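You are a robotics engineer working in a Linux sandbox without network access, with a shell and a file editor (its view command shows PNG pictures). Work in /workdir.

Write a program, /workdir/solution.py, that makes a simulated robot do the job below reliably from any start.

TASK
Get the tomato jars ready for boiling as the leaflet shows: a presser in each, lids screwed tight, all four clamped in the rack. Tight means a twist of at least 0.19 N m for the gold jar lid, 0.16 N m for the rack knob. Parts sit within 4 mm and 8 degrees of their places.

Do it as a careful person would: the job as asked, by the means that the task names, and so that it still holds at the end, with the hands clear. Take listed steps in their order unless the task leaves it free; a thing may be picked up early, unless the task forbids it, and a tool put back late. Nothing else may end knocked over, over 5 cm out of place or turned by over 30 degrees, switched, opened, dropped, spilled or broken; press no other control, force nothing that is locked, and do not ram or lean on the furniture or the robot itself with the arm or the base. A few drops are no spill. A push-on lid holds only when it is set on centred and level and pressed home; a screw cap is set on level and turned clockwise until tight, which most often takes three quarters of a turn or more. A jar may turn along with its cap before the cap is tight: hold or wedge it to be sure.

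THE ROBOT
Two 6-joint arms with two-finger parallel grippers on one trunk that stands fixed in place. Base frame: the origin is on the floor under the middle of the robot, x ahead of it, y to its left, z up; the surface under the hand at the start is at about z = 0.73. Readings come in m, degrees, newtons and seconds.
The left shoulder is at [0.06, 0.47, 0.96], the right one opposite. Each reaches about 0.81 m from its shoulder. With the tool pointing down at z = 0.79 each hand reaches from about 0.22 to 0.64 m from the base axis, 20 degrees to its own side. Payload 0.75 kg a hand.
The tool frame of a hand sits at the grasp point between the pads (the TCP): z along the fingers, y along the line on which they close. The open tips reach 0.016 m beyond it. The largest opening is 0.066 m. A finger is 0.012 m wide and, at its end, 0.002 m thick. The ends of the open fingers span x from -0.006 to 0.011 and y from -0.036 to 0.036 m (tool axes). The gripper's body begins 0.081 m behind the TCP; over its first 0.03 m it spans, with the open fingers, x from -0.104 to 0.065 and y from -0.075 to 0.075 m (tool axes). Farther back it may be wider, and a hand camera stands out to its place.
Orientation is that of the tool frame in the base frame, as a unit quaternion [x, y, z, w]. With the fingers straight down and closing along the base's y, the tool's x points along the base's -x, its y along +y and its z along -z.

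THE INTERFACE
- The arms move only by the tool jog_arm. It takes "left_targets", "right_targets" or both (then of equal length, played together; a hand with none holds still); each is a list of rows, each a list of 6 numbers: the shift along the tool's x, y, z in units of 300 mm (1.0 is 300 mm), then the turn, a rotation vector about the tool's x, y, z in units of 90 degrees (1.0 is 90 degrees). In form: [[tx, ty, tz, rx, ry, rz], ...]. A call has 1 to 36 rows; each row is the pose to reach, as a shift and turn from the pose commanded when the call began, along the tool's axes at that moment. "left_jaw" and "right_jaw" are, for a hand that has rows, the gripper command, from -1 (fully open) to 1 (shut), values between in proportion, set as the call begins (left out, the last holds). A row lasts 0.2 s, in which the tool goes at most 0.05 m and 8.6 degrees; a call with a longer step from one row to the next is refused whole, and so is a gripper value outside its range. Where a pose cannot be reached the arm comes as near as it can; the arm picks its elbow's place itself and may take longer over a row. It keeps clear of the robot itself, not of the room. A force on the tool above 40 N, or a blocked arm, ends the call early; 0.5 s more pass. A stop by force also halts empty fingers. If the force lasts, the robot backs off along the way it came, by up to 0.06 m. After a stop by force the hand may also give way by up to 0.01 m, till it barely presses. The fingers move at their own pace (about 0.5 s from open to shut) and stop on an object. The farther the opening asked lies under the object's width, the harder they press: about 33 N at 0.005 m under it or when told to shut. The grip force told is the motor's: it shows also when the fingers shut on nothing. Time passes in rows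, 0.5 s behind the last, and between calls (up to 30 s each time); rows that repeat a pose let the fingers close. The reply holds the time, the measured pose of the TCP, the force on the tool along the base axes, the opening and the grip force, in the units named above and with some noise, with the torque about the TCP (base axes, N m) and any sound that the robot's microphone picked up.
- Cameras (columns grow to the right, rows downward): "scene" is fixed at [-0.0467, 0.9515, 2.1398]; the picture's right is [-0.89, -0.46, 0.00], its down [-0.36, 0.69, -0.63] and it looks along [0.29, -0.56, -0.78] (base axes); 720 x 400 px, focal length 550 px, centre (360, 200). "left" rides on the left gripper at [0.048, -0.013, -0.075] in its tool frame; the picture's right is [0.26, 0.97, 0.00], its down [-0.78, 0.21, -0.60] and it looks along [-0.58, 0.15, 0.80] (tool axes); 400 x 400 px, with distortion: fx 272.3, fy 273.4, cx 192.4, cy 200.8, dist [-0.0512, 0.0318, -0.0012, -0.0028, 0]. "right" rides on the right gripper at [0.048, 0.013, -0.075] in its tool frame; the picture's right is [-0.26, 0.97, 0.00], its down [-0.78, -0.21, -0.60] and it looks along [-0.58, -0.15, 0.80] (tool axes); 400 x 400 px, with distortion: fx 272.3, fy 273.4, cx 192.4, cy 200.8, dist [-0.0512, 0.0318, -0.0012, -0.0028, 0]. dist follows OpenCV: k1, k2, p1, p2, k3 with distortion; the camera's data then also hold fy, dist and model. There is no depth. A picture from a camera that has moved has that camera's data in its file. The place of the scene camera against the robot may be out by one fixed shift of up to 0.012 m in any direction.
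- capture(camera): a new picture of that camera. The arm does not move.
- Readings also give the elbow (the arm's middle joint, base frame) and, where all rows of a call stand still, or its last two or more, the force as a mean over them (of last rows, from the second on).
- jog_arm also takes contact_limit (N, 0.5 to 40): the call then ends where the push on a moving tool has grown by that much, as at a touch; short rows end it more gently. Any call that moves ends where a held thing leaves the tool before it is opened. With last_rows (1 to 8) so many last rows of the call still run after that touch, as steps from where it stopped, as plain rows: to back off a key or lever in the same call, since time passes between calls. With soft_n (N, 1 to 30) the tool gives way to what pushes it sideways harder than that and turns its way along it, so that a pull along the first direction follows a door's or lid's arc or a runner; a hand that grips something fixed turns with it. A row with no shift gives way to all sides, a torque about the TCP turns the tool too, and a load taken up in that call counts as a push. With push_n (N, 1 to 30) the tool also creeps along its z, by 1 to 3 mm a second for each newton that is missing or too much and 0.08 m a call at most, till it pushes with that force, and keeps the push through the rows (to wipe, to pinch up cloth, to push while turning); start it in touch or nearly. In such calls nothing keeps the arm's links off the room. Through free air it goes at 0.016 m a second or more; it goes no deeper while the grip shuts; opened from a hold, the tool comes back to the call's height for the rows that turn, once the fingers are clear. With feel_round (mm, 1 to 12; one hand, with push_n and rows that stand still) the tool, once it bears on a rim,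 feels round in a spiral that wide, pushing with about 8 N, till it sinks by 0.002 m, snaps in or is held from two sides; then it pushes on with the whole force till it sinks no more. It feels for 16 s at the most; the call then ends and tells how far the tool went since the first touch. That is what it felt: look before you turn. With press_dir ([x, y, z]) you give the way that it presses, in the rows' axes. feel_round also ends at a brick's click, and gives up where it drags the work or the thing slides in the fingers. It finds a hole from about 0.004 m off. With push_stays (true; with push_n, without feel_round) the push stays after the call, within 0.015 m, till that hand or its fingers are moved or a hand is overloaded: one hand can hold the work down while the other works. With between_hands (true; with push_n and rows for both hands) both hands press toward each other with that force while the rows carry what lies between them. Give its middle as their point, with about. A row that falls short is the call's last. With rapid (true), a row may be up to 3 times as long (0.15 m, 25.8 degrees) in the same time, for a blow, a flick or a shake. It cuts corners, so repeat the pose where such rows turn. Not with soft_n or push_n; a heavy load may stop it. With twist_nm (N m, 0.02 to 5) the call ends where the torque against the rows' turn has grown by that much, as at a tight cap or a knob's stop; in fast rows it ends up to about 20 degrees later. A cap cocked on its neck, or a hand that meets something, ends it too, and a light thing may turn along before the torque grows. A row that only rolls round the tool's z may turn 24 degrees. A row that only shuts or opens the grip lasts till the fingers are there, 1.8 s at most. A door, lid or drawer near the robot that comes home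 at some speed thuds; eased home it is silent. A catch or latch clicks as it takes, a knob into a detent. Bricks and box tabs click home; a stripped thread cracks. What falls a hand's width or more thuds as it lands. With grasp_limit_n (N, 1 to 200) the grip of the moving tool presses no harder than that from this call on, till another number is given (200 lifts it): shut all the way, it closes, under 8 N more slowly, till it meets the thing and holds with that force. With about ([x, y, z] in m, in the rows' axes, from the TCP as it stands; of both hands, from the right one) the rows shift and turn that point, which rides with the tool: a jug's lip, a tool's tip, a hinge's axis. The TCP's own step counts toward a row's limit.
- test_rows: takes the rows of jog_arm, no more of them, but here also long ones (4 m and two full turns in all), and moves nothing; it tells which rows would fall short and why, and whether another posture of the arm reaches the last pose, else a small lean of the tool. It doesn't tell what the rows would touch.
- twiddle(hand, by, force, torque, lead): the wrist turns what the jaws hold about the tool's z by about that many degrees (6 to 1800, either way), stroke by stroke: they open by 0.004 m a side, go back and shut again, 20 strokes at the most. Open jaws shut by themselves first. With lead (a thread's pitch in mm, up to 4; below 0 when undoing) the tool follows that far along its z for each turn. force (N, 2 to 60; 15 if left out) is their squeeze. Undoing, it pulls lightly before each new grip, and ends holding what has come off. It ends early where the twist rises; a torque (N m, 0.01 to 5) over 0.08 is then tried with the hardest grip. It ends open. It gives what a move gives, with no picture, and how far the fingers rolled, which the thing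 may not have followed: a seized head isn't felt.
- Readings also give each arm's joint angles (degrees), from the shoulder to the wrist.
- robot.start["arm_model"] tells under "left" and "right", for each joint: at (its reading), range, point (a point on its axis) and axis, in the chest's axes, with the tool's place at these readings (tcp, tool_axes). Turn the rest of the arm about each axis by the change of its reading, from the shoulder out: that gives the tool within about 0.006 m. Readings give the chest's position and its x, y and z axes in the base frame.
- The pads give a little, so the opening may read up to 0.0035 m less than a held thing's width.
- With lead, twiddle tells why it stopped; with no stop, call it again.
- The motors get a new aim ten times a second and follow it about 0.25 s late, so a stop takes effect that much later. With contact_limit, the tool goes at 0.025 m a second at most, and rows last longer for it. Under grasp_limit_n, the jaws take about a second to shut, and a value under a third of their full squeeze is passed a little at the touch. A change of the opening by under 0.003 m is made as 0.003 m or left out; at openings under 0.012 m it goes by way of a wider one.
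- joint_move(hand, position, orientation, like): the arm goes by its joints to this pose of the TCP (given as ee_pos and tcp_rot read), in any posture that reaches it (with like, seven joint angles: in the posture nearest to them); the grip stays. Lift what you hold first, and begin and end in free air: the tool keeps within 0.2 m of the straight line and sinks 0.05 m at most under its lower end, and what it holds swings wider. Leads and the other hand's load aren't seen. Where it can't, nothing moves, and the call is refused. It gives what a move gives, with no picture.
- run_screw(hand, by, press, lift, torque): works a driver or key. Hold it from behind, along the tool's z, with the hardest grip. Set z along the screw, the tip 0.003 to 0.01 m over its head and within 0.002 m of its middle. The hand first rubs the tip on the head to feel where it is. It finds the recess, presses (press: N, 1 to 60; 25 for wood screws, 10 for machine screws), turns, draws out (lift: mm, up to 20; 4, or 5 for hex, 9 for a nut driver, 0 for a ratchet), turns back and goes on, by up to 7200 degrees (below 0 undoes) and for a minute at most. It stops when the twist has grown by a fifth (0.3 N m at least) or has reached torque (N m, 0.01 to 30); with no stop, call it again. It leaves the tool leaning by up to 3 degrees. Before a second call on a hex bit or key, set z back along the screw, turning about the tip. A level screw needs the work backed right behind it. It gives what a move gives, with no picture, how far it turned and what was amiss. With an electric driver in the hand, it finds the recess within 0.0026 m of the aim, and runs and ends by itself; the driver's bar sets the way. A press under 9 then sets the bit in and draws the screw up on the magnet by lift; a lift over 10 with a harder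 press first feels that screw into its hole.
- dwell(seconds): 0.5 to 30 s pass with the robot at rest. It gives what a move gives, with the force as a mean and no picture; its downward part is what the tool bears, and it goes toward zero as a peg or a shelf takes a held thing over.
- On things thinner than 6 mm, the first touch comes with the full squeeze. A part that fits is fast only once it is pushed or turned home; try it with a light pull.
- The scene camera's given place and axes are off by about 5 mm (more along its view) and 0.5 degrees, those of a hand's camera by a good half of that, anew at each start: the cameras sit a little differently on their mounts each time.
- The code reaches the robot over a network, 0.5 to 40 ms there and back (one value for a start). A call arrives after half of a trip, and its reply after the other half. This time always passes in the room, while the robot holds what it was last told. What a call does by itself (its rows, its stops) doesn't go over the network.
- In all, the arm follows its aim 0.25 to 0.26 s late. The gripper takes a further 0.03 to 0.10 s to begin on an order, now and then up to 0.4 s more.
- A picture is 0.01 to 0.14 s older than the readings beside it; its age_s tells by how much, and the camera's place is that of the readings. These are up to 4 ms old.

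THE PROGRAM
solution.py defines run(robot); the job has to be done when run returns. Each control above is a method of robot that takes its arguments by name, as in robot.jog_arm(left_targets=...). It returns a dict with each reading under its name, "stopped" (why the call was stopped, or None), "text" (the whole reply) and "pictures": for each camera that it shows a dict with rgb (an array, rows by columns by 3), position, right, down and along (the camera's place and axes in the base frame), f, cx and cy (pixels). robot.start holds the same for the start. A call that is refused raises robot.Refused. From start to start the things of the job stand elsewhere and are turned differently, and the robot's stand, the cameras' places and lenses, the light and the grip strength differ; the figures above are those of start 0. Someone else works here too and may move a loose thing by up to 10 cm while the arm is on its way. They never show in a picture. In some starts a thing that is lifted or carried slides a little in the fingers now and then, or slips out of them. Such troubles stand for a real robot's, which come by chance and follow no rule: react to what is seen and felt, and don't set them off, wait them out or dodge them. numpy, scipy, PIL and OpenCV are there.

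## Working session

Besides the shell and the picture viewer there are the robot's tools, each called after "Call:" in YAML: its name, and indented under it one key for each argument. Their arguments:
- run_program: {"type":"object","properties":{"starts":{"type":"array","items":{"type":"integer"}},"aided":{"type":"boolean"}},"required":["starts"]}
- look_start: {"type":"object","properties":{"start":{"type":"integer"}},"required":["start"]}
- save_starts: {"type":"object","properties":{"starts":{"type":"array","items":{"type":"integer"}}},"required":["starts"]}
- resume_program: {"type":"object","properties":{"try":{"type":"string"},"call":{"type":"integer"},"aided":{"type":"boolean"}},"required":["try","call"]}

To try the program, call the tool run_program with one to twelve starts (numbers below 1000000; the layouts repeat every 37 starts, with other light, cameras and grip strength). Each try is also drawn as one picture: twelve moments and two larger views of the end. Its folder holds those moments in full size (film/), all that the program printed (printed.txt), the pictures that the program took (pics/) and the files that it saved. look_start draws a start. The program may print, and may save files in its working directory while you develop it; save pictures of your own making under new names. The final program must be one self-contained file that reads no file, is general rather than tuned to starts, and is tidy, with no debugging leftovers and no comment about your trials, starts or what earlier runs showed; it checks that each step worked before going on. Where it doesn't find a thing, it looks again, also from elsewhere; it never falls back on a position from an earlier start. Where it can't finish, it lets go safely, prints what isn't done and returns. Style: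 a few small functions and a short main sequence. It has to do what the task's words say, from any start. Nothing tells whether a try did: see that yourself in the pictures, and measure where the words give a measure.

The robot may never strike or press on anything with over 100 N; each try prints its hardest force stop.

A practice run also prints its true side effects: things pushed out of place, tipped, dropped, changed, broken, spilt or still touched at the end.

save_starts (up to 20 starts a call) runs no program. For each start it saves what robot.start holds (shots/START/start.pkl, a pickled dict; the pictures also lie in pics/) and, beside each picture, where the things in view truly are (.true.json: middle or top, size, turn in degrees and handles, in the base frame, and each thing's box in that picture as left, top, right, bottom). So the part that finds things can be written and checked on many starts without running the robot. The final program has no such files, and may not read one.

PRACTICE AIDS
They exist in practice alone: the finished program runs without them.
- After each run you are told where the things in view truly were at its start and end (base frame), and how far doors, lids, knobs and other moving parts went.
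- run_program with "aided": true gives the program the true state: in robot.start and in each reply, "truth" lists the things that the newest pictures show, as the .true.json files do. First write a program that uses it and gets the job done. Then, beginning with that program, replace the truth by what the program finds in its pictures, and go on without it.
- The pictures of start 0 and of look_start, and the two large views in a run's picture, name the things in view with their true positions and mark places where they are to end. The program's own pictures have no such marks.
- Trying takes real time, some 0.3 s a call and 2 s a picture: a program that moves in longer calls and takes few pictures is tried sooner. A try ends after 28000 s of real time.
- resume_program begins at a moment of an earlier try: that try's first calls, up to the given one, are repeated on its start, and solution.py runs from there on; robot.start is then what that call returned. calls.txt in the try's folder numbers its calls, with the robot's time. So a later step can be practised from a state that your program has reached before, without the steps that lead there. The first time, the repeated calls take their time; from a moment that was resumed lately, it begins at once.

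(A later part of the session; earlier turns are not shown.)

```bash
cd /workdir && cat src/e_things.py src/f_bench.py
```

```text
# ---------------------------------------------------------------- the loose things

@dataclass(frozen=True)
class Kind:
    """A kind of round thing. Heights count from its foot, along its axis."""
    name: str
    body: tuple         # radius and top of the cylinders that it is made of, the widest first
    rings: tuple        # radius and height (or heights, far and near) of the circles that show on it
    colour: tuple       # log red/green, log blue/green and log green, against the table's
    spread: tuple       # of that colour
    width: float        # of the part that is gripped
    grip_height: float  # of the middle of the grip
    grip_depth: float   # of that point along the fingers
    lean: float         # how far the hand may lean as it puts the thing in its seat
    entry: float = 0    # height of its foot over the table where it meets its seat
    seat: float = 0     # and where it comes to rest
    wall: float = 0     # how far a wall of its colour shows below the first circle

    @property
    def radius(self):
        return self.body[0][0]

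    @property
    def height(self):
        return self.body[-1][1]


RACK = Kind("rack", ((0.102, 0.008), (0.097, 0.032), (0.005, 0.127)), ((0.102, 0.008),),
            (0.13, 0.09, -0.1), (0.08, 0.08, 0.6), 0.008, 0.097, 0.006, 48)
JAR = Kind("jar", ((0.0285, 0.064), (0.025, 0.082)), ((0.0265, 0.059), (0.022, 0.0823)),
           (0.95, -0.25, -1.1), (0.3, 0.35, 0.9), 0.057, 0.055, 0.009, 48, 0.032, 0.0075, wall=0.056)
PRESSER = Kind("presser", ((0.02, 0.003), (0.006, 0.017)), ((0.0201, 0.003, 0.0015), (0.0057, 0.017)),
               (0.13, 0.065, 0.25), (0.08, 0.08, 0.4), 0.012, 0.012, 0.0105, 24, 0.089, 0.068)
LID = Kind("lid", ((0.028, 0.012),), ((0.0281, 0.0108),),
           (0.32, -0.8, -0.4), (0.2, 0.35, 1.0), 0.056, 0.0075, 0.011, 24, 0.089, 0.083)
PLATE = Kind("clamp plate", ((0.058, 0.003), (0.012, 0.021)), ((0.0581, 0.003), (0.0043, 0.021)),
             (0.13, 0.09, -0.05), (0.08, 0.08, 0.5), 0.024, 0.014, 0.009, 32, 0.127, 0.091)
KNOB = Kind("knob", ((0.018, 0.02),), ((0.0176, 0.02), (0.0176, 0.02, 0.004), (0.0041, 0.02)),
            (0.13, 0.11, -1.0), (0.11, 0.14, 0.7), 0.035, 0.012, 0.009, 24, 0.127, 0.12)

CELL = 0.002
MAP = np.stack(np.meshgrid(np.arange(0.14, 0.82, CELL), np.arange(-0.62, 0.62, CELL), indexing="ij"), -1)


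def ring(count):
    angles = np.linspace(0, 2 * np.pi, count, endpoint=False)
    return np.c_[np.cos(angles), np.sin(angles), np.zeros(count)]


def tones(view):
    red, green, blue = np.log(cv2.GaussianBlur(view.rgb.astype(np.float32), (0, 0), 1) + 4).transpose(2, 0, 1)
    return np.dstack([red - green, blue - green, green])


def table_tone(views):
    """The colour of the table, which is the greenest thing in the views."""
    seen = np.concatenate([tones(view)[view.free > 0] for view in views])
    seen = seen[seen[:, 2] > 4.3]
    return np.median(seen[seen[:, 0] < np.percentile(seen[:, 0], 8) + 0.05], 0)


def likeness(view, kind):
    """How well each pixel's colour suits that kind, from 0 to 1."""
    squares = np.sum(((tones(view) - view.arm.table_tone - kind.colour) / kind.spread) ** 2, 2)
    return (1 / (1 + squares ** 3)).astype(np.float32)


def disc(radius):
    line = np.arange(-int(radius / CELL), int(radius / CELL) + 1) * CELL
    return np.uint8(np.hypot(line, line[:, None]) <= radius)


def map_at(height):
    return np.dstack([MAP, np.full(MAP.shape[:2], height)])


def standing_out(view, kind):
    """For each place on the map: how much a disc of that kind's size and colour stands out
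    from its surroundings there, and how well the view shows the place."""
    radius, top = kind.rings[0][:2]
    like, scores, shown = likeness(view, kind), [], 1
    inner, middle, outer = (np.float32(disc(each)) for each in (0.85 * radius, radius + 0.004, radius + 0.012))
    for height in {top, top - kind.wall}:
        pixels = view.pixels(map_at(TABLE + 0.005 + height))
        free = view.sample(view.free, pixels, cv2.INTER_NEAREST).astype(np.float32)
        both = np.dstack([view.sample(like, pixels) * free, free])
        inside = cv2.filter2D(both, -1, inner)
        around = cv2.filter2D(both, -1, outer) - cv2.filter2D(both, -1, middle)
        scores.append(inside[..., 0] / (inside[..., 1] + 1) - around[..., 0] / (np.abs(around[..., 1]) + 1))
        shown = np.minimum(shown, (inside[..., 1] + around[..., 1]) / (inner.sum() + outer.sum() - middle.sum()))
    steep = unit(view.camera[:3, 3] - map_at(TABLE))[..., 2]
    return np.mean(scores, 0), np.clip(2.5 * shown - 1.5, 0, 1) * np.clip(3 * steep - 1.5, 0, 1)


def candidates(views, kind, least=0.4):
    """Places where the views show something like that kind, the likeliest first."""
    scores, weights = np.array([standing_out(view, kind) for view in views]).swapaxes(0, 1)
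    merged = (scores * weights).sum(0) / (weights.sum(0) + 0.1)
    merged = cv2.GaussianBlur(merged, (0, 0), 1.5)
    places = []
    while merged.max() > least:
        best = MAP[np.unravel_index(merged.argmax(), merged.shape)]
        places.append(np.r_[best, TABLE + 0.005])
        merged[np.linalg.norm(MAP - best, axis=2) < 1.8 * kind.radius] = 0
    return places


def contour(kind, place, view):
    """Points on the thing's visible edges, and the edges' directions, in its own axes."""
    eye, points, tangents = carry(np.linalg.inv(place), view.camera[:3, 3]), [], []
    for radius, *heights in kind.rings:
        spokes = ring(int(24 + 1600 * radius))
        points.append(spokes * radius + np.where(spokes @ eye > radius, heights[-1], heights[0])[:, None] * UP)
        tangents.append(np.cross(UP, spokes))
    radius, top = kind.rings[0][:2]
    if kind.wall and np.hypot(*eye[:2]) > 1.5 * radius:
        heights = (top - np.arange(0.004, kind.wall, 0.004))[:, None] * UP
        for side in (-1, 1):
            angle = heading(eye) + side * np.degrees(np.arccos(radius / np.hypot(*eye[:2])))
            points.append(turn(UP * angle)[:, 0] * radius + heights)
            tangents.append(np.tile(side * UP, (len(heights), 1)))
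    return np.concatenate(points), np.concatenate(tangents)


def edges(view, kind, place, reach):
    """Points of the contour, their normals in the picture, the strongest change of colour
    within reach pixels of each, and its strength."""
    points, tangents = contour(kind, place, view)
    pixels = view.pixels(carry(place, points))
    normals = unit((view.pixels(carry(place, points + 1e-4 * tangents)) - pixels)[:, ::-1] * [1, -1])
    free = view.sees(pixels + reach * normals) & view.sees(pixels - reach * normals)
    steps = np.arange(-reach - 1.5, reach + 1.6, 0.5)
    profiles = view.sample(view.colours, pixels[:, None] + steps[:, None] * normals[:, None], cv2.INTER_CUBIC)
    slope = np.linalg.norm(profiles[:, 4:] - profiles[:, :-4], axis=2)
    best = (np.sqrt(slope) * np.exp(-0.3 * (steps[2:-2] / reach) ** 2))[:, 1:-1].argmax(1) + 1
    a, b, c = (slope[np.arange(len(slope)), best + k] for k in (-1, 0, 1))
    offset = steps[best + 2] + np.clip(0.25 * (a - c) / np.minimum(a - 2 * b + c, -1e-6), -0.5, 0.5)
    return points[free], normals[free], (pixels + offset[:, None] * normals)[free], b[free]


def fit(kind, views, guess, spread, axes=np.eye(3), starts=1):
    """Fit a thing's pose to its edges in the views. spread tells how far the guess may be off:
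    three shifts (mm) and two turns (degrees) about the grip's middle, in the given axes.
    Returns the pose and the share of the contour that the pictures bear out."""
    middle, spread = carry(guess, UP * kind.grip_height), np.r_[spread, 0.1]

    def placed(x):
        rotation = turn(axes @ [x[3], x[4], 0])
        return pose(middle - rotation @ middle + axes @ x[:3] / 1000, rotation) @ guess

    def misses(x, found):
        place = placed(x)
        return np.concatenate([np.sum((view.pixels(carry(place, points)) - seen) * normals, 1) + x[5]
                               for view, (points, normals, seen, _) in zip(views, found)])

    def settle(x, reaches):
        for reach in reaches:
            found = [edges(view, kind, placed(x), reach) for view in views]
            strength, miss = np.concatenate([each[3] for each in found]), misses(x, found)
            slopes = np.array([misses(x + 0.01 * step, found) - miss for step in np.eye(6)]) / 0.01
            for _ in range(4):
                trust = np.clip(strength / 15, 0, 1) / (1 + (miss / (0.25 * reach)) ** 2) / max(0.7, 0.3 * reach) ** 2
                step = -np.linalg.solve(slopes * trust @ slopes.T + np.diag(spread ** -2),
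                                        slopes * trust @ miss + x / spread ** 2)
                x, miss = x + step, miss + step @ slopes
        borne = np.clip(strength / 6 - 0.4, 0, 1) * np.exp(-0.5 * miss ** 2)
        return x, borne.sum() / max(len(borne), 30 * len(views))

    tries = [settle(np.zeros(6), (4, 2, 2, 2))] + [
        settle(x * spread * (n > 0), (10, 7, 4, 2, 2))
        for n, x in enumerate(np.random.default_rng(0).normal(size=(starts, 6)))]
    x, support = max(tries, key=lambda each: each[1] - 0.005 * np.sum((each[0] / spread) ** 2))
    return placed(x), support


# ---------------------------------------------------------------- what stands where

CUPS = np.array([(1, -1, 0), (-1, -1, 0), (1, 1, 0), (-1, 1, 0)]) * 0.046
PARTS = {PLATE: 1, JAR: 4, LID: 4, KNOB: 1, PRESSER: 4}
SURVEY = [(0.23, 0.04), (0.48, 0.15), (0.68, 0.15), (0.68, 0.4), (0.48, 0.4), (0.28, 0.33)]
WORK_SPOT = np.array([0.3, 0, TABLE])
BOARD_TOP, BOARD_COLOUR = TABLE + 0.008, (0.365, -0.2)
CLUTTER_TOP = TABLE + 0.075
PLINTH_FRONT, PLINTH_TOP = 0.185, TABLE + 0.105
ON_TABLE, UNMOVED, IN_RACK = (6, 6, 5, 12, 12), (2, 2, 0.5, 0.5, 0.5), (1.5, 1.5, 2, 3, 3)


@dataclass(eq=False)
class Thing:
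    kind: Kind
    place: np.ndarray

    @property
    def foot(self):
        return self.place[:3, 3]

    @property
    def tilt(self):
        return np.degrees(np.arccos(min(self.place[2, 2], 1)))


class Bench:
    """The arms and all that they know of the table."""

    def __init__(self, robot):
        self.arms = Arm(robot, "left"), Arm(robot, "right")
        self.rack, self.ground, self.rack_views = None, None, (None, None)
        self.loose, self.packed = [], {}

    def other(self, arm):
        return self.arms[arm is self.arms[0]]

    def arm_for(self, point):
        """The arm nearer to that point, once the other is out of its way."""
        arm = min(self.arms, key=lambda arm: apart(arm.shoulder, point))
        park(self.other(arm))
        return arm

    def seat(self, kind, cup):
        """Where a thing of that kind belongs, over that cup or (None) on the post."""
        if (JAR, cup) in self.packed:
            middle = self.packed[JAR, cup].foot
        else:
            middle = self.rack.foot if cup is None else carry(self.rack.place, CUPS[cup])
        return np.r_[middle[:2], TABLE + kind.seat]

    def shift_rack(self, place):
        change = place @ np.linalg.inv(self.rack.place)
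        for thing in self.rack, *self.packed.values():
            thing.place = change @ thing.place

    def heights(self, without=()):
        """Map of how high things stand."""
        heights = self.ground.copy()
        for thing in self.rack, *self.packed.values(), *self.loose:
            if thing not in without:
                points = carry(thing.place, body_points(thing.kind))
                np.maximum.at(heights, cells(points), points[:, 2])
        return cv2.morphologyEx(heights, cv2.MORPH_CLOSE, disc(CELL))


def cells(points):
    return tuple(np.clip(np.int32((points[:, :2] - MAP[0, 0]) / CELL + 0.5), 0, np.array(MAP.shape[:2]) - 1).T)


def block(low, high, step):
    lines = [np.linspace(a, b, int(np.ceil((b - a) / step)) + 1) for a, b in zip(low, high)]
    return np.stack(np.meshgrid(*lines), -1).reshape(-1, 3)


@cache
def body_points(kind):
    parts = []
    for radius, top in kind.body:
        flat = block((-radius, -radius, 0), (radius, radius, 0), CELL)
        flat = flat[np.hypot(*flat.T[:2]) <= radius]
        parts += [flat + UP * height for height in np.linspace(0, top, 4)]
    return np.concatenate(parts)


@cache
def hand_points(gap):
    """Points that fill the fingers, the camera and the gripper's body (tool axes)."""
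    parts = [block(low, high, 7) / 1000 for low, high in HAND_BLOCKS]
    for z in np.arange(16, -76, -4):
        x0, x1, y0, y1 = (np.interp(-z, -FINGER_SECTIONS[:, 0], column) for column in FINGER_SECTIONS.T[1:])
        parts += [on_finger(block((x0, y0, z), (x1, y1, z), 5), gap, side) for side in (-1, 1)]
    return np.concatenate(parts)


def park(arm):
    """Wait at the side, with the work spot in view."""
    goal = viewpoint(arm, WORK_SPOT, pointing(90 * arm.mirror, 25), 0.46)
    if np.abs(difference(goal, arm.pose) / [1, 1, 1, 500, 500, 500]).max() > 0.03:
        if arm.pose[2, 3] < SAFE_HEIGHT:
            arm.rise(SAFE_HEIGHT)
        arm.move(goal, within=0.02, gap=FULL_GAP)


def calibrate_arms(bench):
    racks = []
    for arm in bench.arms:
        park(bench.other(arm))
        racks.append(gauge_rack(arm))
    park(bench.arms[1])
    if apart(spot_rack(bench.arms[0]), racks[0][:3, 3]) > 0.006:
        raise Trouble("the rack moved while it was measured")
    bench.rack = Thing(RACK, agree(bench.arms, racks))


def measure_rack(bench, views, wide=False):
    """Find the rack by its rim and its turn by its holes; tell whether the views show it."""
    guesses = [bench.rack.foot] + (candidates(views, RACK, 0.2)[:2] if wide else [])
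    place, support = max((fit(RACK, views, pose([*guess[:2], TABLE]), (4, 4, 0.3, 0.1, 0.1), starts=1 + 5 * wide)
                          for guess in guesses), key=lambda each: each[1])
    log("rack", place[:2, 3] * 1000, round(support, 2))
    if support < 0.35:
        return False
    dots = np.concatenate([dark_dots(view, place[:3, 3], RACK.radius) for view in views]) - place[:2, 3]
    nodes = dots[np.hypot(*dots.T) < 5.5 * HOLE_PITCH] @ [1, 1j] / HOLE_PITCH
    yaws = heading(bench.rack.place[:3, 0]) + np.arange(-45, 45, 0.2)
    turned = np.exp(-1j * np.radians(yaws))[:, None] * nodes
    hits = np.exp(-np.abs(turned - turned.round()) ** 2 / 0.08 ** 2).sum(1)
    bench.shift_rack(rack_frame(*place[:2, 3], yaws[hits.argmax() if hits.max() > 8 else len(yaws) // 2]))
    return True


def inspect_rack(bench, arm):
    """Look closely at the rack, and farther round if it is gone from its place. Returns the views."""
    for _ in range(3):
        views = [look_at(arm, bench.rack.foot + 0.04 * UP, swing, lean, distance=0.22)
                 for swing, lean in ((35, 10), (-35, -5))]
        if measure_rack(bench, views):
            return views
        measure_rack(bench, [look_at(arm, bench.rack.foot, swing, distance=0.36) for swing in (-40, 0, 40)], True)
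    raise Trouble("the rack could not be found again")


def ground_heights(views, things):
    """Map of the bare table, the boards, the robot's plinth and whatever else stands about."""
    def shown(colour, height):
        seen = np.zeros(MAP.shape[:2], bool)
        for view in views:
            off = np.linalg.norm((tones(view) - view.arm.table_tone)[..., :2] - colour, axis=2)
            mask = cv2.morphologyEx(np.uint8(off < 0.065) & view.free, cv2.MORPH_OPEN, np.ones((5, 5)))
            seen |= view.sample(mask, view.pixels(map_at(height)), cv2.INTER_NEAREST) > 0
        return seen

    bare, board = shown((0, 0), TABLE), shown(BOARD_COLOUR, BOARD_TOP)
    clutter = ~bare & ~board
    for thing in things:
        distances = np.linalg.norm(MAP - thing.foot[:2], axis=2)
        clutter &= distances > thing.kind.radius + 0.02
        bare |= (distances < RACK.radius) & (thing.kind is RACK)
    nearest = ndimage.distance_transform_edt(~bare & ~board, return_distances=False, return_indices=True)
    heights = np.where(board[tuple(nearest)], BOARD_TOP, TABLE).astype(np.float32)
    clutter = cv2.dilate(cv2.morphologyEx(np.uint8(clutter), cv2.MORPH_OPEN, disc(0.022)), disc(0.008))
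    heights[clutter > 0] = CLUTTER_TOP
    heights[MAP[..., 0] < PLINTH_FRONT] = PLINTH_TOP
    return heights


def find(views, kind, known):
    """Things of that kind that the views show beside the known things, the surest first."""
    found = []
    for spot in candidates(views, kind, 0.3)[:16]:
        rim = spot + UP * kind.rings[0][1] + kind.radius * ring(8)
        showing = [view for view in views if view.sees(view.pixels(rim)).mean() > 0.6
                   and unit(view.camera[:3, 3] - spot)[2] > 0.55]
        if showing and all(apart(spot, thing.foot) > thing.kind.radius + kind.radius / 2 for thing in known):
            found.append(fit(kind, showing, pose(spot), (4, 4, 4, 6, 6), starts=4))
    return [Thing(kind, place) for place, support in sorted(found, key=lambda each: -each[1]) if support > 0.55]


def survey(bench):
    """Look over the whole table and note the rack and the parts that are not yet in it."""
    views = []
    for arm in bench.arms:
        park(bench.other(arm))
        views += [look_at(arm, np.array([x, -arm.mirror * y, TABLE]), lean=-10, distance=0.36) for x, y in SURVEY]
    measure_rack(bench, views, True)
    bench.loose = [thing for thing in bench.loose if apart(thing.foot, bench.rack.foot) < RACK.radius]
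    for kind, count in PARTS.items():
        known = sum(thing.kind is kind for thing in (*bench.packed.values(), *bench.loose))
        bench.loose += find(views, kind, [bench.rack, *bench.loose])[:count - known]
    bench.ground = ground_heights(views, [bench.rack, *bench.loose])
    log("survey", [(t.kind.name[0], *np.int32(t.foot[:2] * 1000).tolist()) for t in bench.loose])


def refit(thing, views, spread, starts=1, least=0.5):
    """Correct the thing's pose by the views; tell whether they show it."""
    place, support = fit(thing.kind, views, thing.place, spread, starts=starts)
    log("  fit", thing.kind.name, place[:3, 3] * 1000, round(Thing(thing.kind, place).tilt, 1), round(support, 2))
    if support > least:
        thing.place = place
    return support > least


def examine(arm, thing):
    """Measure a loose thing from close by."""
    aim = carry(thing.place, UP * thing.kind.height / 2)
    views = [look_at(arm, aim, swing, lean, distance=0.15) for swing, lean in ((30, 15), (-30, -10))]
    if not refit(thing, views, ON_TABLE, starts=16):
        raise Trouble(f"a {thing.kind.name} is no longer where it was")
    if thing.tilt > 35:
        raise Trouble(f"a {thing.kind.name} has fallen over")
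    if thing.tilt < 3:
        middle = carry(thing.place, UP * thing.kind.rings[0][1])
        thing.place = pose(middle - UP * thing.kind.rings[0][1])
```

```bash
cd /workdir && cat src/g_handling.py src/h_job.py
```

```text
# ---------------------------------------------------------------- picking and putting

MARGINS, MARGIN_MERITS = (0.002, 0.004, 0.008, 0.012), np.array([5, 5, 3, 2])
OVER_ALL = TABLE + RACK.height + 0.018
PAD_MIDDLE = 0.003


def opening(kind, play=0.02):
    return min(kind.width + play, FULL_GAP)


def widened(heights):
    return [cv2.dilate(heights, disc(margin)) for margin in MARGINS]


def sinking(heights, tool, points):
    """How deep the points of a hand at that pose are in the map."""
    points = carry(tool, points)
    return np.max(heights[cells(points)] - points[:, 2])


def hold(kind, lean):
    """Pose of a gripped thing in the tool's axes."""
    axes = pointing(0, lean)
    return np.linalg.inv(pose(UP * kind.grip_height - axes @ [PAD_MIDDLE, 0, kind.grip_depth], axes))


def best_turn(arm, maps, place, held, gap):
    """Of the tool poses that have the held thing at place, the roomiest and easiest, and its merit."""
    options = []
    for yaw in range(0, 360, 8):
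        tool = place @ pose(rotation=turn(UP * yaw)) @ np.linalg.inv(held)
        high = shifted(tool, UP * max(OVER_ALL - place[2, 3], 0.03))
        if arm.stretch(high) < REACH and abs(arm.roll(tool)) < 160:
            depths = np.array([sinking(each, tool, hand_points(gap)) for each in maps])
            strain = 150 * max(arm.stretch(tool) - 0.55, 0) + abs(arm.roll(tool)) / 60
            if depths[0] < 0.004:
                options.append((MARGIN_MERITS @ (depths < 0.001) - strain, tool, high))
    for merit, tool, high in sorted(options, key=lambda each: -each[0]):
        if arm.reaches(tool) and arm.reaches(high):
            return merit, tool
    return -np.inf, None


def maps_around(bench, thing, point):
    """Maps of what the hand must avoid at that point: all but the thing and the stack it goes on."""
    stack = [each for each in (bench.rack, *bench.packed.values()) if apart(each.foot, point) < 0.012]
    return widened(bench.heights([thing, *stack]))


def plan_grasp(bench, arm, thing, target, most_lean):
    """Tool pose for a grip that suits both the thing's place and the target, or None."""
    ends = [(maps_around(bench, thing, place[:3, 3]), place, opening(thing.kind, play))
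            for place, play in ((thing.place, 0.02), (pose(target), 0.007))]
    best = -np.inf, None
    for lean in range(-20, most_lean + 1, 4):
        (first, tool), (second, _) = (best_turn(arm, maps, place, hold(thing.kind, lean), gap)
                                      for maps, place, gap in ends)
        if first + second - abs(lean) / 8 > best[0]:
            best = first + second - abs(lean) / 8, tool, lean
    log("  plan", np.array(best[::2]))
    return best[1]


def travel(bench, arm, goal, **options):
    """Go to goal, no higher than needed to pass over everything."""
    points = hand_points(FULL_GAP if arm.load is None else opening(arm.load.kind))
    if arm.load:
        points = np.r_[points, carry(arm.held, body_points(arm.load.kind)[::3])]
    heights = cv2.dilate(bench.heights([arm.load]), disc(0.014))
    high = [shifted(end, UP * (max(arm.pose[2, 3], goal[2, 3]) - end[2, 3])) for end in (arm.pose, goal)]
    poses = [arm.pose_at(q, arm.errors) for q in arm.way(arm.joints_for(high[0], arm.q), high[1])]
    level = max(each[2, 3] + sinking(heights, each, points) for each in poses) + 0.012
    if arm.pose[2, 3] < level - 0.002:
        arm.rise(level)
    if goal[2, 3] < level:
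        arm.move(shifted(goal, UP * (level - goal[2, 3])), within=0.004, speed=0.02)
    arm.move(goal, speed=0.02, **options)


def pick(bench, arm, thing, tool):
    """Close in on the thing with a last look, grip it and lift it clear."""
    kind, held = thing.kind, np.linalg.inv(tool) @ thing.place
    clear = thing.place[:3, 2] * (kind.height - kind.grip_height + 0.02)
    travel(bench, arm, shifted(tool, clear), within=0.001)
    view = arm.look()
    if not (measure_rack(bench, [view]) if kind is RACK else refit(thing, [view], UNMOVED)):
        raise Trouble(f"a {kind.name} is no longer where it was")
    tool = shifted(tool, carry(thing.place, UP * kind.grip_height) - carry(tool @ held, UP * kind.grip_height))
    arm.move(shifted(tool, clear * 0.7), within=0.0008, speed=0.005, gap=opening(kind))
    arm.move(tool, within=0.001, speed=0.008)
    if not -0.004 < arm.grip(0) - kind.width < 0.002:
        raise Trouble(f"the grip on a {kind.name} failed")
    gripped = np.linalg.inv(arm.pose) @ thing.place
    arm.load, arm.held = thing, pose(gripped[:3, 3] * [1, 0, 1], gripped[:3, :3])
    log("  gripped", round(arm.gap * 1000, 1), carry(arm.held, UP * kind.grip_height) * 1000)


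def check_hold(arm):
    """See how the load sits in the fingers now."""
    kind, view = arm.load.kind, arm.look()
    if abs(arm.gap - kind.width) > 0.004:
        raise Trouble(f"a {kind.name} slipped out of the fingers")
    place, support = fit(kind, [view], view.tool @ arm.held, (3, 0.4, 3, 1, 5), view.tool[:3, :3], starts=24)
    held = np.linalg.inv(view.tool) @ place
    log("  held", difference(held, arm.held) * [1000, 1000, 1000, 1, 1, 1], round(support, 2))
    if support > 0.5:
        arm.held = held


def hover(bench, arm, target, height):
    """Bring the load's foot that high over the target, upright. Returns the tool's pose for the target."""
    maps, gap = maps_around(bench, arm.load, target), opening(arm.load.kind, 0.007)
    for look in range(3):
        _, tool = best_turn(arm, maps, pose(target), arm.held, gap)
        if tool is None:
            raise Trouble(f"the {arm.name} arm cannot put a {arm.load.kind.name} there")
        if look == 0:
            travel(bench, arm, shifted(tool, UP * height), within=0.002)
        if arm.load.kind is not RACK:
            check_hold(arm)
        load = arm.pose @ arm.held
        righting = turn(np.degrees(np.cross(load[:3, 2], UP)))
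        tool = pose(target, righting @ load[:3, :3]) @ np.linalg.inv(arm.held)
        if Thing(arm.load.kind, load).tilt < 3:
            break
        arm.move(shifted(tool, UP * height), within=0.002, speed=0.01)
    return tool


def lower(arm, height, overshoot):
    """Lower the load straight down until its foot is at that height; tell how far it stays above."""
    foot = (arm.pose @ arm.held)[2, 3]
    if arm.glide(shifted(arm.pose, UP * (height - overshoot - foot)), speed=0.003):
        arm.relax()
    return (arm.pose @ arm.held)[2, 3] - height


def release(arm):
    thing, arm.load = arm.load, None
    arm.grip(opening(thing.kind, 0.007))
    arm.rise(max(SAFE_HEIGHT, arm.pose[2, 3] + 0.04))
    return thing


def free_spot(bench, thing, near, margin, without=()):
    """The place on the bare table nearest to near that has that margin round the thing."""
    bare = np.uint8(bench.heights([thing, *bench.packed.values(), *without]) < TABLE + 0.001)
    roomy = cv2.distanceTransform(bare, cv2.DIST_L2, cv2.DIST_MASK_PRECISE) * CELL > thing.kind.radius + margin
    if not roomy.any():
        raise Trouble("there is no room on the table")
    return np.r_[MAP[roomy][np.linalg.norm(MAP[roomy] - near[:2], axis=1).argmin()], TABLE]


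def side_spot(bench, arm, thing):
    return free_spot(bench, thing, WORK_SPOT - [0, 0.27 * arm.mirror, 0], 0.035)


def set_down(bench, arm, spot):
    arm.move(shifted(hover(bench, arm, spot, 0.015), UP * 0.008), within=0.002, speed=0.005)
    lower(arm, spot[2], 0.003)
    release(arm).place = pose(spot)


def set_aside(bench, arm, thing):
    """Stand a thing on the bare table, where the arm has it easy."""
    spot = side_spot(bench, arm, thing)
    tool = plan_grasp(bench, arm, thing, spot, 60)
    if tool is None:
        raise Trouble(f"a {thing.kind.name} cannot be gripped where it is")
    pick(bench, arm, thing, tool)
    set_down(bench, arm, spot)


def insert(arm, seat):
    """Let the load into its seat, feeling for the way in if it catches on the edge."""
    kind = arm.load.kind
    entry = TABLE + kind.entry
    if lower(arm, entry - 0.006, 0.003) > 0.0035:
        log("  caught", (arm.pose @ arm.held)[:3, 3] * 1000)
        arm.jog(np.zeros((10, 6)), push_n=8, feel_round=4, press_dir=(-arm.pose[2, :3]).tolist())
        arm.relax()
        if (arm.pose @ arm.held)[2, 3] > entry - 0.0025:
            raise Trouble(f"a {kind.name} does not go into its seat")
    if kind.entry - kind.seat > 0.01 and lower(arm, seat[2], 0.003) > 0.005:
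        raise Trouble(f"a {kind.name} does not go all the way down")
    log("  down", ((arm.pose @ arm.held)[:3, 3] - seat) * 1000, arm.reply[arm.name + "_ft_force"])


# ---------------------------------------------------------------- the steps of the job

FINGERTIPS = 0.016
STROKE = 324
RUN_PRESS, TIGHT_PRESS, LID_TWIST, LID_PITCH = 28, 34.5, 0.19, 0.004
KNOB_PRESS, KNOB_TWIST = 8, 0.16


def fetch_rack(bench):
    """Have the rack stand where the wrists can turn straight over it."""
    spot = free_spot(bench, bench.rack, WORK_SPOT, 0.005, bench.loose)
    if apart(spot, bench.rack.foot) < 0.025:
        return
    for thing in [each for each in bench.loose if apart(each.foot, spot) < RACK.radius + each.kind.radius + 0.005]:
        arm = bench.arm_for(thing.foot)
        examine(arm, thing)
        set_aside(bench, arm, thing)
    arm = bench.arm_for(bench.rack.foot)
    inspect_rack(bench, arm)
    tool = plan_grasp(bench, arm, bench.rack, spot, RACK.lean)
    if tool is None:
        raise Trouble("the rack cannot be gripped where it is")
    start = bench.rack.place
    pick(bench, arm, bench.rack, tool)
    goal = shifted(arm.pose, spot - start[:3, 3])
    if bench.packed:
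        arm.glide(goal, speed=0.008)
    else:
        travel(bench, arm, shifted(goal, UP * 0.015))
        lower(arm, TABLE, 0.003)
    bench.shift_rack(pose(spot, start[:3, :3]))
    release(arm)
    bench.rack_views = arm, inspect_rack(bench, arm)


def view_rack(bench, arm):
    """Fresh views of the rack by that arm, with the rack at its work spot."""
    if bench.rack_views[0] is not arm:
        bench.rack_views = arm, inspect_rack(bench, arm)
    return bench.rack_views[1]


def rack_unmoved(bench, arm):
    """Whether the waiting arm still sees the rack where it was."""
    place, support = fit(RACK, [bench.other(arm).look()], bench.rack.place, (2, 2, 1, 0.2, 0.2))
    log("  watch", (place[:3, 3] - bench.rack.foot) * 1000, round(support, 2))
    return support > 0.25 and apart(place[:3, 3], bench.rack.foot) < 0.008


def pack(bench, kind, cup=None):
    """Put a loose thing of that kind into its seat, and see that it is there."""
    fetch_rack(bench)
    things = [thing for thing in bench.loose if thing.kind is kind]
    if not things:
        raise Trouble(f"no {kind.name} is to be seen")
    thing = min(things, key=lambda thing: min(apart(arm.shoulder, thing.foot) for arm in bench.arms)
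                * (apart(thing.foot, bench.rack.foot) > RACK.radius))
    arm = bench.arm_for(thing.foot)
    views = view_rack(bench, arm)
    if (JAR, cup) in bench.packed and not refit(bench.packed[JAR, cup], views, IN_RACK, 4, 0.4):
        raise Trouble("a jar is not in its cup")
    seat = bench.seat(kind, cup)
    examine(arm, thing)
    tool = plan_grasp(bench, arm, thing, seat, kind.lean)
    if tool is None:
        set_aside(bench, arm, thing)
        return pack(bench, kind, cup)
    pick(bench, arm, thing, tool)
    tool = hover(bench, arm, seat, kind.entry - kind.seat + 0.014)
    if not rack_unmoved(bench, arm):
        raise Trouble("the rack has moved")
    arm.move(shifted(tool, UP * (kind.entry - kind.seat + 0.004)), within=0.0005, speed=0.005)
    log("  over", ((arm.pose @ arm.held)[:3, 3] - seat) * 1000)
    insert(arm, seat)
    release(arm).place = pose(seat)
    bench.rack_views = arm, inspect_rack(bench, arm)
    seen = refit(thing, bench.rack_views[1], IN_RACK, 8, 0.4)
    miss = thing.foot - bench.seat(kind, cup)
    if not seen or thing.tilt > 6 or np.hypot(*miss[:2]) > 0.004 or miss[2] > 0.004:
        raise Trouble(f"a {kind.name} does not sit right")
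    bench.loose.remove(thing)
    bench.packed[kind, cup] = thing


def start_of_stroke(arm, point):
    return arm.rolled(pose(point, pointing(heading(point - arm.shoulder))), -STROKE / 2)


def rub_lid(arm, tool, force, steps):
    """One clockwise stroke with the fingertips pressed on the lid; tells how far the lid sank
    and the torques read. Lowers tool along with the lid."""
    arm.move(shifted(tool, UP * 0.006), within=0.0008, speed=0.005)
    arm.glide(shifted(arm.pose, UP * (tool[2, 3] - 0.002 - arm.pose[2, 3])), speed=0.003)
    try:
        arm.press(force)
        top = arm.pose[2, 3]
        torques = [arm.twist(STROKE / 12) for _ in range(steps)]
        tool[2, 3] = arm.pose[2, 3]
        log("  rub", force, round((top - tool[2, 3]) * 1000, 2), np.array(torques), arm.reply[arm.name + "_ft_force"], dev_angle(arm))
        return top - tool[2, 3], torques
    finally:
        arm.rise(tool[2, 3] + 0.012)


def screw_lid(arm, tool):
    """Run the lid down, then press harder and turn on until it has dragged the jar round twice.
    Returns the twist that this took."""
    sunk, torques = rub_lid(arm, tool, RUN_PRESS, 12)
    if sunk > 0.6 * LID_PITCH:
        arm.running_torque = np.median(torques)
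    force, held = TIGHT_PRESS, []
    for _ in range(8):
        try:
            sunk, torques = rub_lid(arm, tool, force, 6)
        except Stopped:
            log("  stopped", force)
            force -= 0.7
            continue
        held = held + torques if sunk < LID_PITCH / 4 else []
        if len(held) > 6:
            return np.percentile(held, 75) - arm.running_torque
    return 0


def tighten_lid(bench, cup):
    """Turn the lid with both fingertips pressed on its top. The push also holds the jar still."""
    fetch_rack(bench)
    lid = bench.packed[LID, cup]
    arm = bench.arm_for(lid.foot)
    if not refit(lid, view_rack(bench, arm), IN_RACK, 4):
        raise Trouble("a lid is not on its jar")
    bench.rack_views = None, None
    tool = start_of_stroke(arm, carry(lid.place, UP * LID.height) + UP * FINGERTIPS)
    travel(bench, arm, shifted(tool, UP * 0.02), gap=0.044)
    if not rack_unmoved(bench, arm):
        raise Trouble("the rack has moved")
    twist = screw_lid(arm, tool)
    log("  twist", round(twist, 3))
    arm.rise(SAFE_HEIGHT)
    seen = refit(lid, view_rack(bench, arm), IN_RACK, 4)
    if not seen or lid.tilt > 6 or lid.foot[2] > TABLE + LID.seat - LID_PITCH / 4:
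        raise Trouble("a lid has not gone down on its thread")


def screw_knob(arm, idle):
    """One clockwise stroke with the knob in the fingers; tell whether it came tight."""
    twists = [0]
    while arm.mirror * arm.q[5] < STROKE / 2 - 1:
        step = 3 if twists[-1] > KNOB_TWIST else 15
        twists.append(arm.twist(min(step, STROKE / 2 - arm.mirror * arm.q[5])) - idle)
        if min(twists[-3:]) > KNOB_TWIST and np.mean(twists[-3:]) > 1.6 * KNOB_TWIST:
            log("  tight", np.array(twists), arm.pose[:3, 3] * 1000)
            return True
    log("  stroke", np.array(twists), arm.pose[:3, 3] * 1000)
    return False


def tighten_knob(bench):
    """Run the knob down the post, stroke by stroke, until it clamps the plate."""
    knob = bench.packed[KNOB, None]
    arm = bench.arm_for(knob.foot)
    if not refit(knob, view_rack(bench, arm), IN_RACK, 4, 0.4):
        raise Trouble("the knob is not on the post")
    bench.rack_views = None, None
    tool = start_of_stroke(arm, np.r_[knob.foot[:2], TABLE + KNOB.seat + FINGERTIPS])
    travel(bench, arm, shifted(tool, UP * 0.04), gap=opening(KNOB, 0.014))
    idle = np.mean([arm.twist(15) for _ in range(6)])
    log("  friction", round(idle, 3))
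    if not rack_unmoved(bench, arm):
        raise Trouble("the rack has moved")
    for _ in range(12):
        arm.move(tool, within=0.0008, speed=0.008)
        if abs(arm.grip(0) - KNOB.width) > 0.004:
            raise Trouble("the grip on the knob failed")
        arm.press(KNOB_PRESS)
        tight = screw_knob(arm, idle)
        arm.grip(opening(KNOB, 0.014))
        if tight:
            arm.rise(SAFE_HEIGHT + 0.02)
            seen = refit(knob, view_rack(bench, arm), IN_RACK, 4, 0.4)
            if seen and knob.foot[2] < TABLE + PLATE.seat + PLATE.height + 0.003:
                return
            break
    raise Trouble("the knob does not get tight")


def let_go(bench):
    """Put down what the hands still hold, and lift them clear."""
    for arm in bench.arms:
        arm.relax()
        if arm.load and abs(arm.gap - arm.load.kind.width) < 0.004:
            with suppress(Trouble, arm.robot.Refused):
                set_down(bench, arm, side_spot(bench, arm, arm.load))
        arm.load = None
        with suppress(Trouble, arm.robot.Refused):
            arm.grip(min(arm.gap + 0.008, FULL_GAP))
            if arm.pose[2, 3] < SAFE_HEIGHT:
                arm.rise(SAFE_HEIGHT)
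    bench.rack_views = None, None


def achieve(bench, step, *details):
    """Do a step; after a trouble, let go, look everything over and try again."""
    for attempt in range(4):
        try:
            if attempt and bench.ground is not None:
                survey(bench)
            log("==", step.__name__, [getattr(d, "name", d) for d in details])
            step(bench, *details)
            return True
        except (Trouble, bench.arms[0].robot.Refused) as trouble:
            print(f"Trouble: {trouble}")
            log("TROUBLE", trouble)
            let_go(bench)
    return False


def job_steps():
    steps = [("measuring the rack", calibrate_arms), ("looking over the table", survey)]
    steps += [(f"{kind.name} {cup + 1}", pack, kind, cup) for kind in (JAR, PRESSER, LID) for cup in range(4)]
    steps += [(f"tightening lid {cup + 1}", tighten_lid, cup) for cup in range(4)]
    steps += [(kind.name, pack, kind) for kind in (PLATE, KNOB)] + [("tightening the knob", tighten_knob)]
    return steps


def main(robot):
    do_steps(Bench(robot), job_steps())
```

```bash
cd /workdir && cat src/dev.py build.py dv.py lg.py tr.py t42.py; ls runs
```

```text
# ======== dev harness
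import pickle, time, traceback
np.set_printoptions(precision=2, suppress=True, linewidth=200)
def zip_reply(r):
    r = dict(r); r['pictures'] = {k: dict(p, rgb=cv2.imencode('.png', p['rgb'])[1]) for k, p in r.get('pictures', {}).items()}; return r
def unzip_reply(r):
    r = dict(r); r['pictures'] = {k: dict(p, rgb=cv2.imdecode(p['rgb'], 1)) for k, p in r.get('pictures', {}).items()}; return r
class TapeEnd(BaseException): pass
class Tape:
    """Logs all calls; replays the first `upto` calls of an earlier log."""
    def __init__(s, robot, replay=None, upto=10**9):
        s.live = robot; s.log = []; s.old = []
        if replay:
            s.old = pickle.load(open(f'/workdir/runs/{replay}/log.pkl', 'rb'))[:upto + 1]
            s.start = unzip_reply(s.old[0][2])
        else: s.start = robot.start
        s.log.append(('start', {}, zip_reply(s.start)))
        s.Refused = robot.Refused if robot else type('Refused', (Exception,), {})
        s.last = s.start; s.truth = s.start.get('truth')
    def __getattr__(s, name):
        def call(**kw):
            n = len(s.log)
            if n < len(s.old):
                if s.old[n][0] != name: raise TapeEnd(f'replay differs at {n}: {s.old[n][0]} / {name}')
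                r = unzip_reply(s.old[n][2]); s.log.append(s.old[n])
            else:
                if s.live is None: raise TapeEnd('end')
                r = getattr(s.live, name)(**kw); s.log.append((name, kw, zip_reply(r)))
            s.last = r
            if r.get('pictures') and 'truth' in r: s.truth = r['truth']
            return r
        return call
    @property
    def n(s): return len(s.log) - 1
    def save(s):
        if s.live is not None: pickle.dump(s.log, open('log.pkl', 'wb'))
def truths(tape, name): return [t for t in tape.truth if t['name'] == name]
TAPE=[None];BASE=[0]
def log(*a):
    if TAPE[0] and TAPE[0].live is not None:
        with open('log.txt','a') as f: print(TAPE[0].n+BASE[0],*a,file=f)
    else: print(*a)
def dev_angle(arm): return ''
def lid_angles(T):
    L=[t for t in T if t['name']=='gold jar lid' and t['centre'][2]>0.8];J=[t for t in T if t['name']=='small tomato jar']
    key=lambda t:(t['centre'][1]>np.mean([l['centre'][1] for l in L]),t['centre'][0]<np.mean([l['centre'][0] for l in L]))
    if len(L)==4==len(J): return np.array([(j['yaw']-l['yaw'])%360 for l,j in zip(sorted(L,key=key),sorted(J,key=key))])
KINDS={k.name:k for k in(RACK,JAR,PRESSER,LID,PLATE,KNOB)}
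def dump_state(obj,path):
    class P(pickle.Pickler):
        def persistent_id(s,o): return 'tape' if isinstance(o,Tape) else o.name if isinstance(o,Kind) else None
    with open(path,'wb') as f: P(f).dump(obj)
def load_state(path,tape=None):
    class U(pickle.Unpickler):
        def persistent_load(s,i): return tape if i=='tape' else KINDS[i]
        def find_class(s,m,n): return globals()[n] if n in('Bench','Arm','View','Thing') else super().find_class(m,n)
    return U(open(path,'rb')).load()
def do_steps(bench,steps,first=0):
    tape=TAPE[0]
    for i,(name,step,*details) in enumerate(steps):
        if i<first: continue
        t0=time.time()
        if not achieve(bench,step,*details):
            print('Not done:',name);break
        if tape.live is not None: dump_state((i+1,bench),f'state_{tape.n+BASE[0]}.pkl')
        log('done',name,'%.0fs'%(time.time()-t0))
        if STOP and name==STOP: break
    for arm in bench.arms: park(arm)
def run(robot):
    import sys,types
    m=types.ModuleType('solution');m.__dict__.update(globals());sys.modules['solution']=m
    for c in(Bench,Arm,View,Thing): c.__module__='solution'
    tape=TAPE[0]=Tape(robot,*REPLAY)
    try:
        if RESUME:
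            first,bench=load_state(f'/workdir/runs/{RESUME[0]}/state_{RESUME[1]}.pkl',tape);BASE[0]=RESUME[1]
            do_steps(bench,job_steps(),first)
        else: main(tape)
    except (Exception, TapeEnd): traceback.print_exc(file=sys.stdout)
    finally: tape.save()
import sys,glob
# build.py [go [resume=RUN:N] [stop=NAME] [exp=FILE]]
core=''.join(open(f).read() for f in sorted(glob.glob('/workdir/src/[a-z]_*.py')))
dev=open('/workdir/src/dev.py').read()
open('/workdir/core.py','w').write(core+'REPLAY=();RESUME=();STOP=None\n'+dev)
if len(sys.argv)>1:
    o=dict(a.split('=') for a in sys.argv[2:])
    res=(o['resume'].split(':')[0],int(o['resume'].split(':')[1])) if 'resume' in o else ()
    open('/workdir/solution.py','w').write(core+f'REPLAY=();RESUME={res!r};STOP={o.get("stop")!r}\n'+dev+(open(o['exp']).read() if 'exp' in o else ''))
from core import *
import core,mont
def show(ims,out='v/a.png',cols=3,scale=1):
    mont.mont([np.ascontiguousarray(i[...,::-1]) if i.ndim==3 else np.dstack([i]*3) for i in ims],out,cols,scale)
def replay(run,exp,upto=10**9,fn='main',quiet=True):
    """re-run an experiment on its log; returns all Views (call number, view, truth)"""
    import io,contextlib
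    views=[];old=Arm.look
    def look(s):
        v=old(s);v.n=s.robot.n;v.truth=s.robot.truth;views.append(v);return v
    Arm.look=look
    g=dict(vars(core));exec(open(exp).read(),g);t=Tape(None,run,upto)
    with contextlib.redirect_stdout(io.StringIO() if quiet else __import__('sys').stdout):
        try: g[fn](t)
        except TapeEnd as e: print(e)
    Arm.look=old
    return views
def circle(c,r,n=60,axis=UP):
    a=np.linspace(0,2*np.pi,n,endpoint=False);u=unit(np.cross(axis,[0,1,0.]));w=np.cross(axis,u)
    return np.asarray(c)+r*(np.cos(a)[:,None]*u+np.sin(a)[:,None]*w)
def draw(v,curves,k=2,box=None,cam=None,col=(255,255,0),gain=1):
    im=cv2.resize(np.clip(v.rgb*float(gain),0,255).astype(np.uint8),None,fx=k,fy=k,interpolation=cv2.INTER_CUBIC)
    for c in curves:
        for u in v.pixels(c,cam):
            if np.abs(u).max()<2000: cv2.circle(im,tuple(np.int32(np.round((u+.5)*k-.5))),0 if k<3 else 1,col,-1)
    if box is not None:
        u=np.int32(np.clip(v.pixels(np.array(box[0],float),cam),box[1],400-box[1]))
        im=im[(u[1]-box[1])*k:(u[1]+box[1])*k,(u[0]-box[1])*k:(u[0]+box[1])*k]
    return im
def views_of(run,state):
    """all hand views in a run's log, with the arms' calibration from a saved state (run, n)"""
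    log=pickle.load(open(f'/workdir/runs/{run}/log.pkl','rb'));arms={}
    for d in pickle.load(open(f'/workdir/runs/{state[0]}/state_{state[1]}.pkl','rb')):
        a=Arm.__new__(Arm);a.__dict__.update(d);arms[a.name]=a
    out={}
    for i,(n,k,r) in enumerate(log):
        if 'left_ee_pos' in r:
            for a in arms.values(): a.read(r)
        if n=='capture' and k['camera'] in arms:
            r=unzip_reply(r);v=View(arms[k['camera']],r['pictures'][k['camera']]);v.truth=r.get('truth');v.n=i;out[i]=v
    return out
def bench_of(run,n=None):
    import glob,re
    ns=sorted(int(re.findall(r'state_(\d+)',f)[0]) for f in glob.glob(f'/workdir/runs/{run}/state_*.pkl'))
    n=max(k for k in ns if n is None or k<=n)
    return load_state(f'/workdir/runs/{run}/state_{n}.pkl')[1]
def views(run,bench=None,base=0,a=0,b=10**9):
    """hand views of a run (keys: absolute call numbers), with the calibration of a bench"""
    bench=bench or bench_of(run);arms={x.name:copy.copy(x) for x in bench.arms};out={}
    for i,(n,k,r) in enumerate(pickle.load(open(f'/workdir/runs/{run}/log.pkl','rb'))):
        if not a-3<=i+base<=b: continue
        if 'left_ee_pos' in r:
            for x in arms.values(): x.read(r)
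        if n=='capture' and k['camera'] in arms and i+base>=a:
            r=unzip_reply(r);v=View(arms[k['camera']],r['pictures'][k['camera']]);v.truth=r.get('truth');v.n=i+base;out[i+base]=v
    return out
from core import *
import sys
log=pickle.load(open(f'runs/{sys.argv[1]}/log.pkl','rb'));base=int(sys.argv[4]) if len(sys.argv)>4 else 0
for i in range(int(sys.argv[2])-base,min(int(sys.argv[3])+1-base,len(log))):
    n,kw,r=log[i]
    if n=='capture': print(i+base,n,kw['camera']);continue
    h='left' if 'left_targets' in kw or kw.get('hand')=='left' else 'right'
    extra=[l[:70] for l in r['text'].split('\n') if not l.startswith(('left_','right_','right joints','left joints','chest','time'))]
    f=lambda v,k,d=0:' '.join(f'{x*k:.{d}f}' for x in v)
    print(i+base,h[0],len(kw.get(h+'_targets',[])),*[f'{k[-6:]}={v:.2f}' for k,v in kw.items() if 'targets' not in k and not isinstance(v,(list,str))],'|',f(r[h+'_ee_pos'],1000,1),'|',f(np.array(r[h+'_joint angles'])[JOINTS],1),'|',round(r[h+'_finger_gap']*1000,1),'|',f(r[h+'_ft_force'],1),'|',r[h+'_torque'][2],*extra)
# tr.py RUN : changes of true positions seen in the log
from core import *
import sys
log=pickle.load(open(f'runs/{sys.argv[1]}/log.pkl','rb'));base=int(sys.argv[2]) if len(sys.argv)>2 else 0
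seen={}
for i,(n,k,r) in enumerate(log):
    if not r.get('pictures'): continue
    for t in r.get('truth',[]):
        c=np.array(t['centre']);L=seen.setdefault(t['name'],[])
        if not any(np.linalg.norm(c-p)<0.002 for p in L):
            L.append(c)
            if i>0 and (len(sys.argv)<4 or sys.argv[3] in t['name']): print(i+base,t['name'],c*1000,t['yaw'])
from core import *
import sys
log=pickle.load(open(f'runs/{sys.argv[1]}/log.pkl','rb'));base=int(sys.argv[2]);last=None
for i,(n,k,r) in enumerate(log):
    if r.get('pictures') and i+base>int(sys.argv[3]):
        T=r['truth'];L=[t for t in T if t['name']=='gold jar lid'];J=[t for t in T if 'jar' in t['name'] and 'small' in t['name']]
        if len(L)==4==len(J):
            key=lambda t:(t['centre'][1]>0,t['centre'][0]<0.32)
            o=[(round(l['centre'][2]*1000),l['yaw'],j['yaw'],(j['yaw']-l['yaw'])%360) for l,j in zip(sorted(L,key=key),sorted(J,key=key))]
            if o!=last: print(i+base,o);last=o
print(L[0])
003_start0
004_start0
004_start10
004_start3
005_start0
005_start3
005_start7
005_start9
006_start7
007_start0
008_start0
009_start0
010_start0
011_start0
012_start0
013_start0
014_start0
015_start0
016_start0
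017_start0
018_start0
019_start0
020_start0
021_start0
022_start0
023_start0
024_start1
024_start12
024_start17
024_start23
024_start3
024_start5
024_start6
024_start8
025_start0
026_start0
027_start0
028_start0
029_start0
030_start0
031_start0
032_start0
```

```bash
cd /workdir && grep -h "watch\|rack \[" runs/03[0-2]_start0/log.txt | tail -70; ls runs/032_start0/*.pkl; tail -30 runs/032_start0/log.txt
```

```text
621 rack [322.41  -4.14] 0.48
680 rack [322.61  -3.7 ] 0.51
742 rack [323.01  -3.46] 0.5
555   watch [ 0.88  1.56 -0.26] 0.71
612 rack [323.04  -3.75] 0.76
616 rack [322.53  -4.27] 0.49
620   watch [ 0.59  1.72 -0.24] 0.7
667 rack [322.85  -3.69] 0.76
671 rack [322.62  -4.41] 0.46
675   watch [ 0.32  1.54 -0.17] 0.73
726 rack [322.88  -3.8 ] 0.76
730 rack [322.51  -4.26] 0.49
734   watch [ 0.73  1.53 -0.38] 0.72
555   watch [ 0.88  1.57 -0.27] 0.71
617 rack [322.6   -4.35] 0.48
621   watch [ 0.38  1.65 -0.25] 0.73
676 rack [322.57  -4.47] 0.47
681 rack [322.84  -3.53] 0.51
686   watch [-0.65 -0.98  0.27] 0.7
761 rack [322.81  -3.54] 0.5
765   watch [-0.62 -0.97  0.28] 0.7
831 rack [322.98  -3.46] 0.5
836 rack [322.51  -4.47] 0.49
859   watch [ 0.68  1.44 -0.1 ] 0.73
875 rack [322.73  -4.19] 0.28
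881 rack [322.7   -4.23] 0.58
885 rack [322.85  -4.19] 0.27
891 rack [322.68  -4.06] 0.58
895 rack [322.85  -4.21] 0.29
901 rack [322.82  -4.2 ] 0.58
929 rack [322.86  -3.7 ] 0.63
933 rack [322.74  -4.2 ] 0.27
939 rack [322.62  -4.34] 0.59
943 rack [322.59  -4.18] 0.27
949 rack [322.76  -4.12] 0.59
953 rack [322.76  -4.28] 0.28
959 rack [322.73  -4.1 ] 0.59
987 rack [323.    -3.63] 0.63
991 rack [322.55  -4.38] 0.27
997 rack [322.73  -4.25] 0.58
1001 rack [322.88  -4.33] 0.26
1007 rack [322.75  -4.23] 0.59
1011 rack [322.84  -4.25] 0.28
1017 rack [322.71  -4.11] 0.59
1045 rack [322.9   -3.83] 0.64
1049 rack [322.67  -4.29] 0.28
1055 rack [322.57  -4.14] 0.58
1059 rack [322.67  -4.27] 0.28
1065 rack [322.73  -4.16] 0.59
1069 rack [322.7   -4.25] 0.27
1075 rack [322.7   -4.06] 0.58
runs/032_start0/log.pkl
runs/032_start0/state_617.pkl
runs/032_start0/state_676.pkl
runs/032_start0/state_761.pkl
runs/032_start0/state_831.pkl
929 rack [322.86  -3.7 ] 0.63
929 survey [('c', 322, -4), ('k', 470, -212)]
929 == pack ['clamp plate']
933 rack [322.74  -4.2 ] 0.27
939 rack [322.62  -4.34] 0.59
943 rack [322.59  -4.18] 0.27
949 rack [322.76  -4.12] 0.59
953 rack [322.76  -4.28] 0.28
959 rack [322.73  -4.1 ] 0.59
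959 TROUBLE the rack could not be found again
987 rack [323.    -3.63] 0.63
987 survey [('c', 322, -4), ('k', 470, -212)]
987 == pack ['clamp plate']
991 rack [322.55  -4.38] 0.27
997 rack [322.73  -4.25] 0.58
1001 rack [322.88  -4.33] 0.26
1007 rack [322.75  -4.23] 0.59
1011 rack [322.84  -4.25] 0.28
1017 rack [322.71  -4.11] 0.59
1017 TROUBLE the rack could not be found again
1045 rack [322.9   -3.83] 0.64
1045 survey [('c', 322, -4), ('k', 470, -212)]
1045 == pack ['clamp plate']
1049 rack [322.67  -4.29] 0.28
1055 rack [322.57  -4.14] 0.58
1059 rack [322.67  -4.27] 0.28
1065 rack [322.73  -4.16] 0.59
1069 rack [322.7   -4.25] 0.27
1075 rack [322.7   -4.06] 0.58
1075 TROUBLE the rack could not be found again
```

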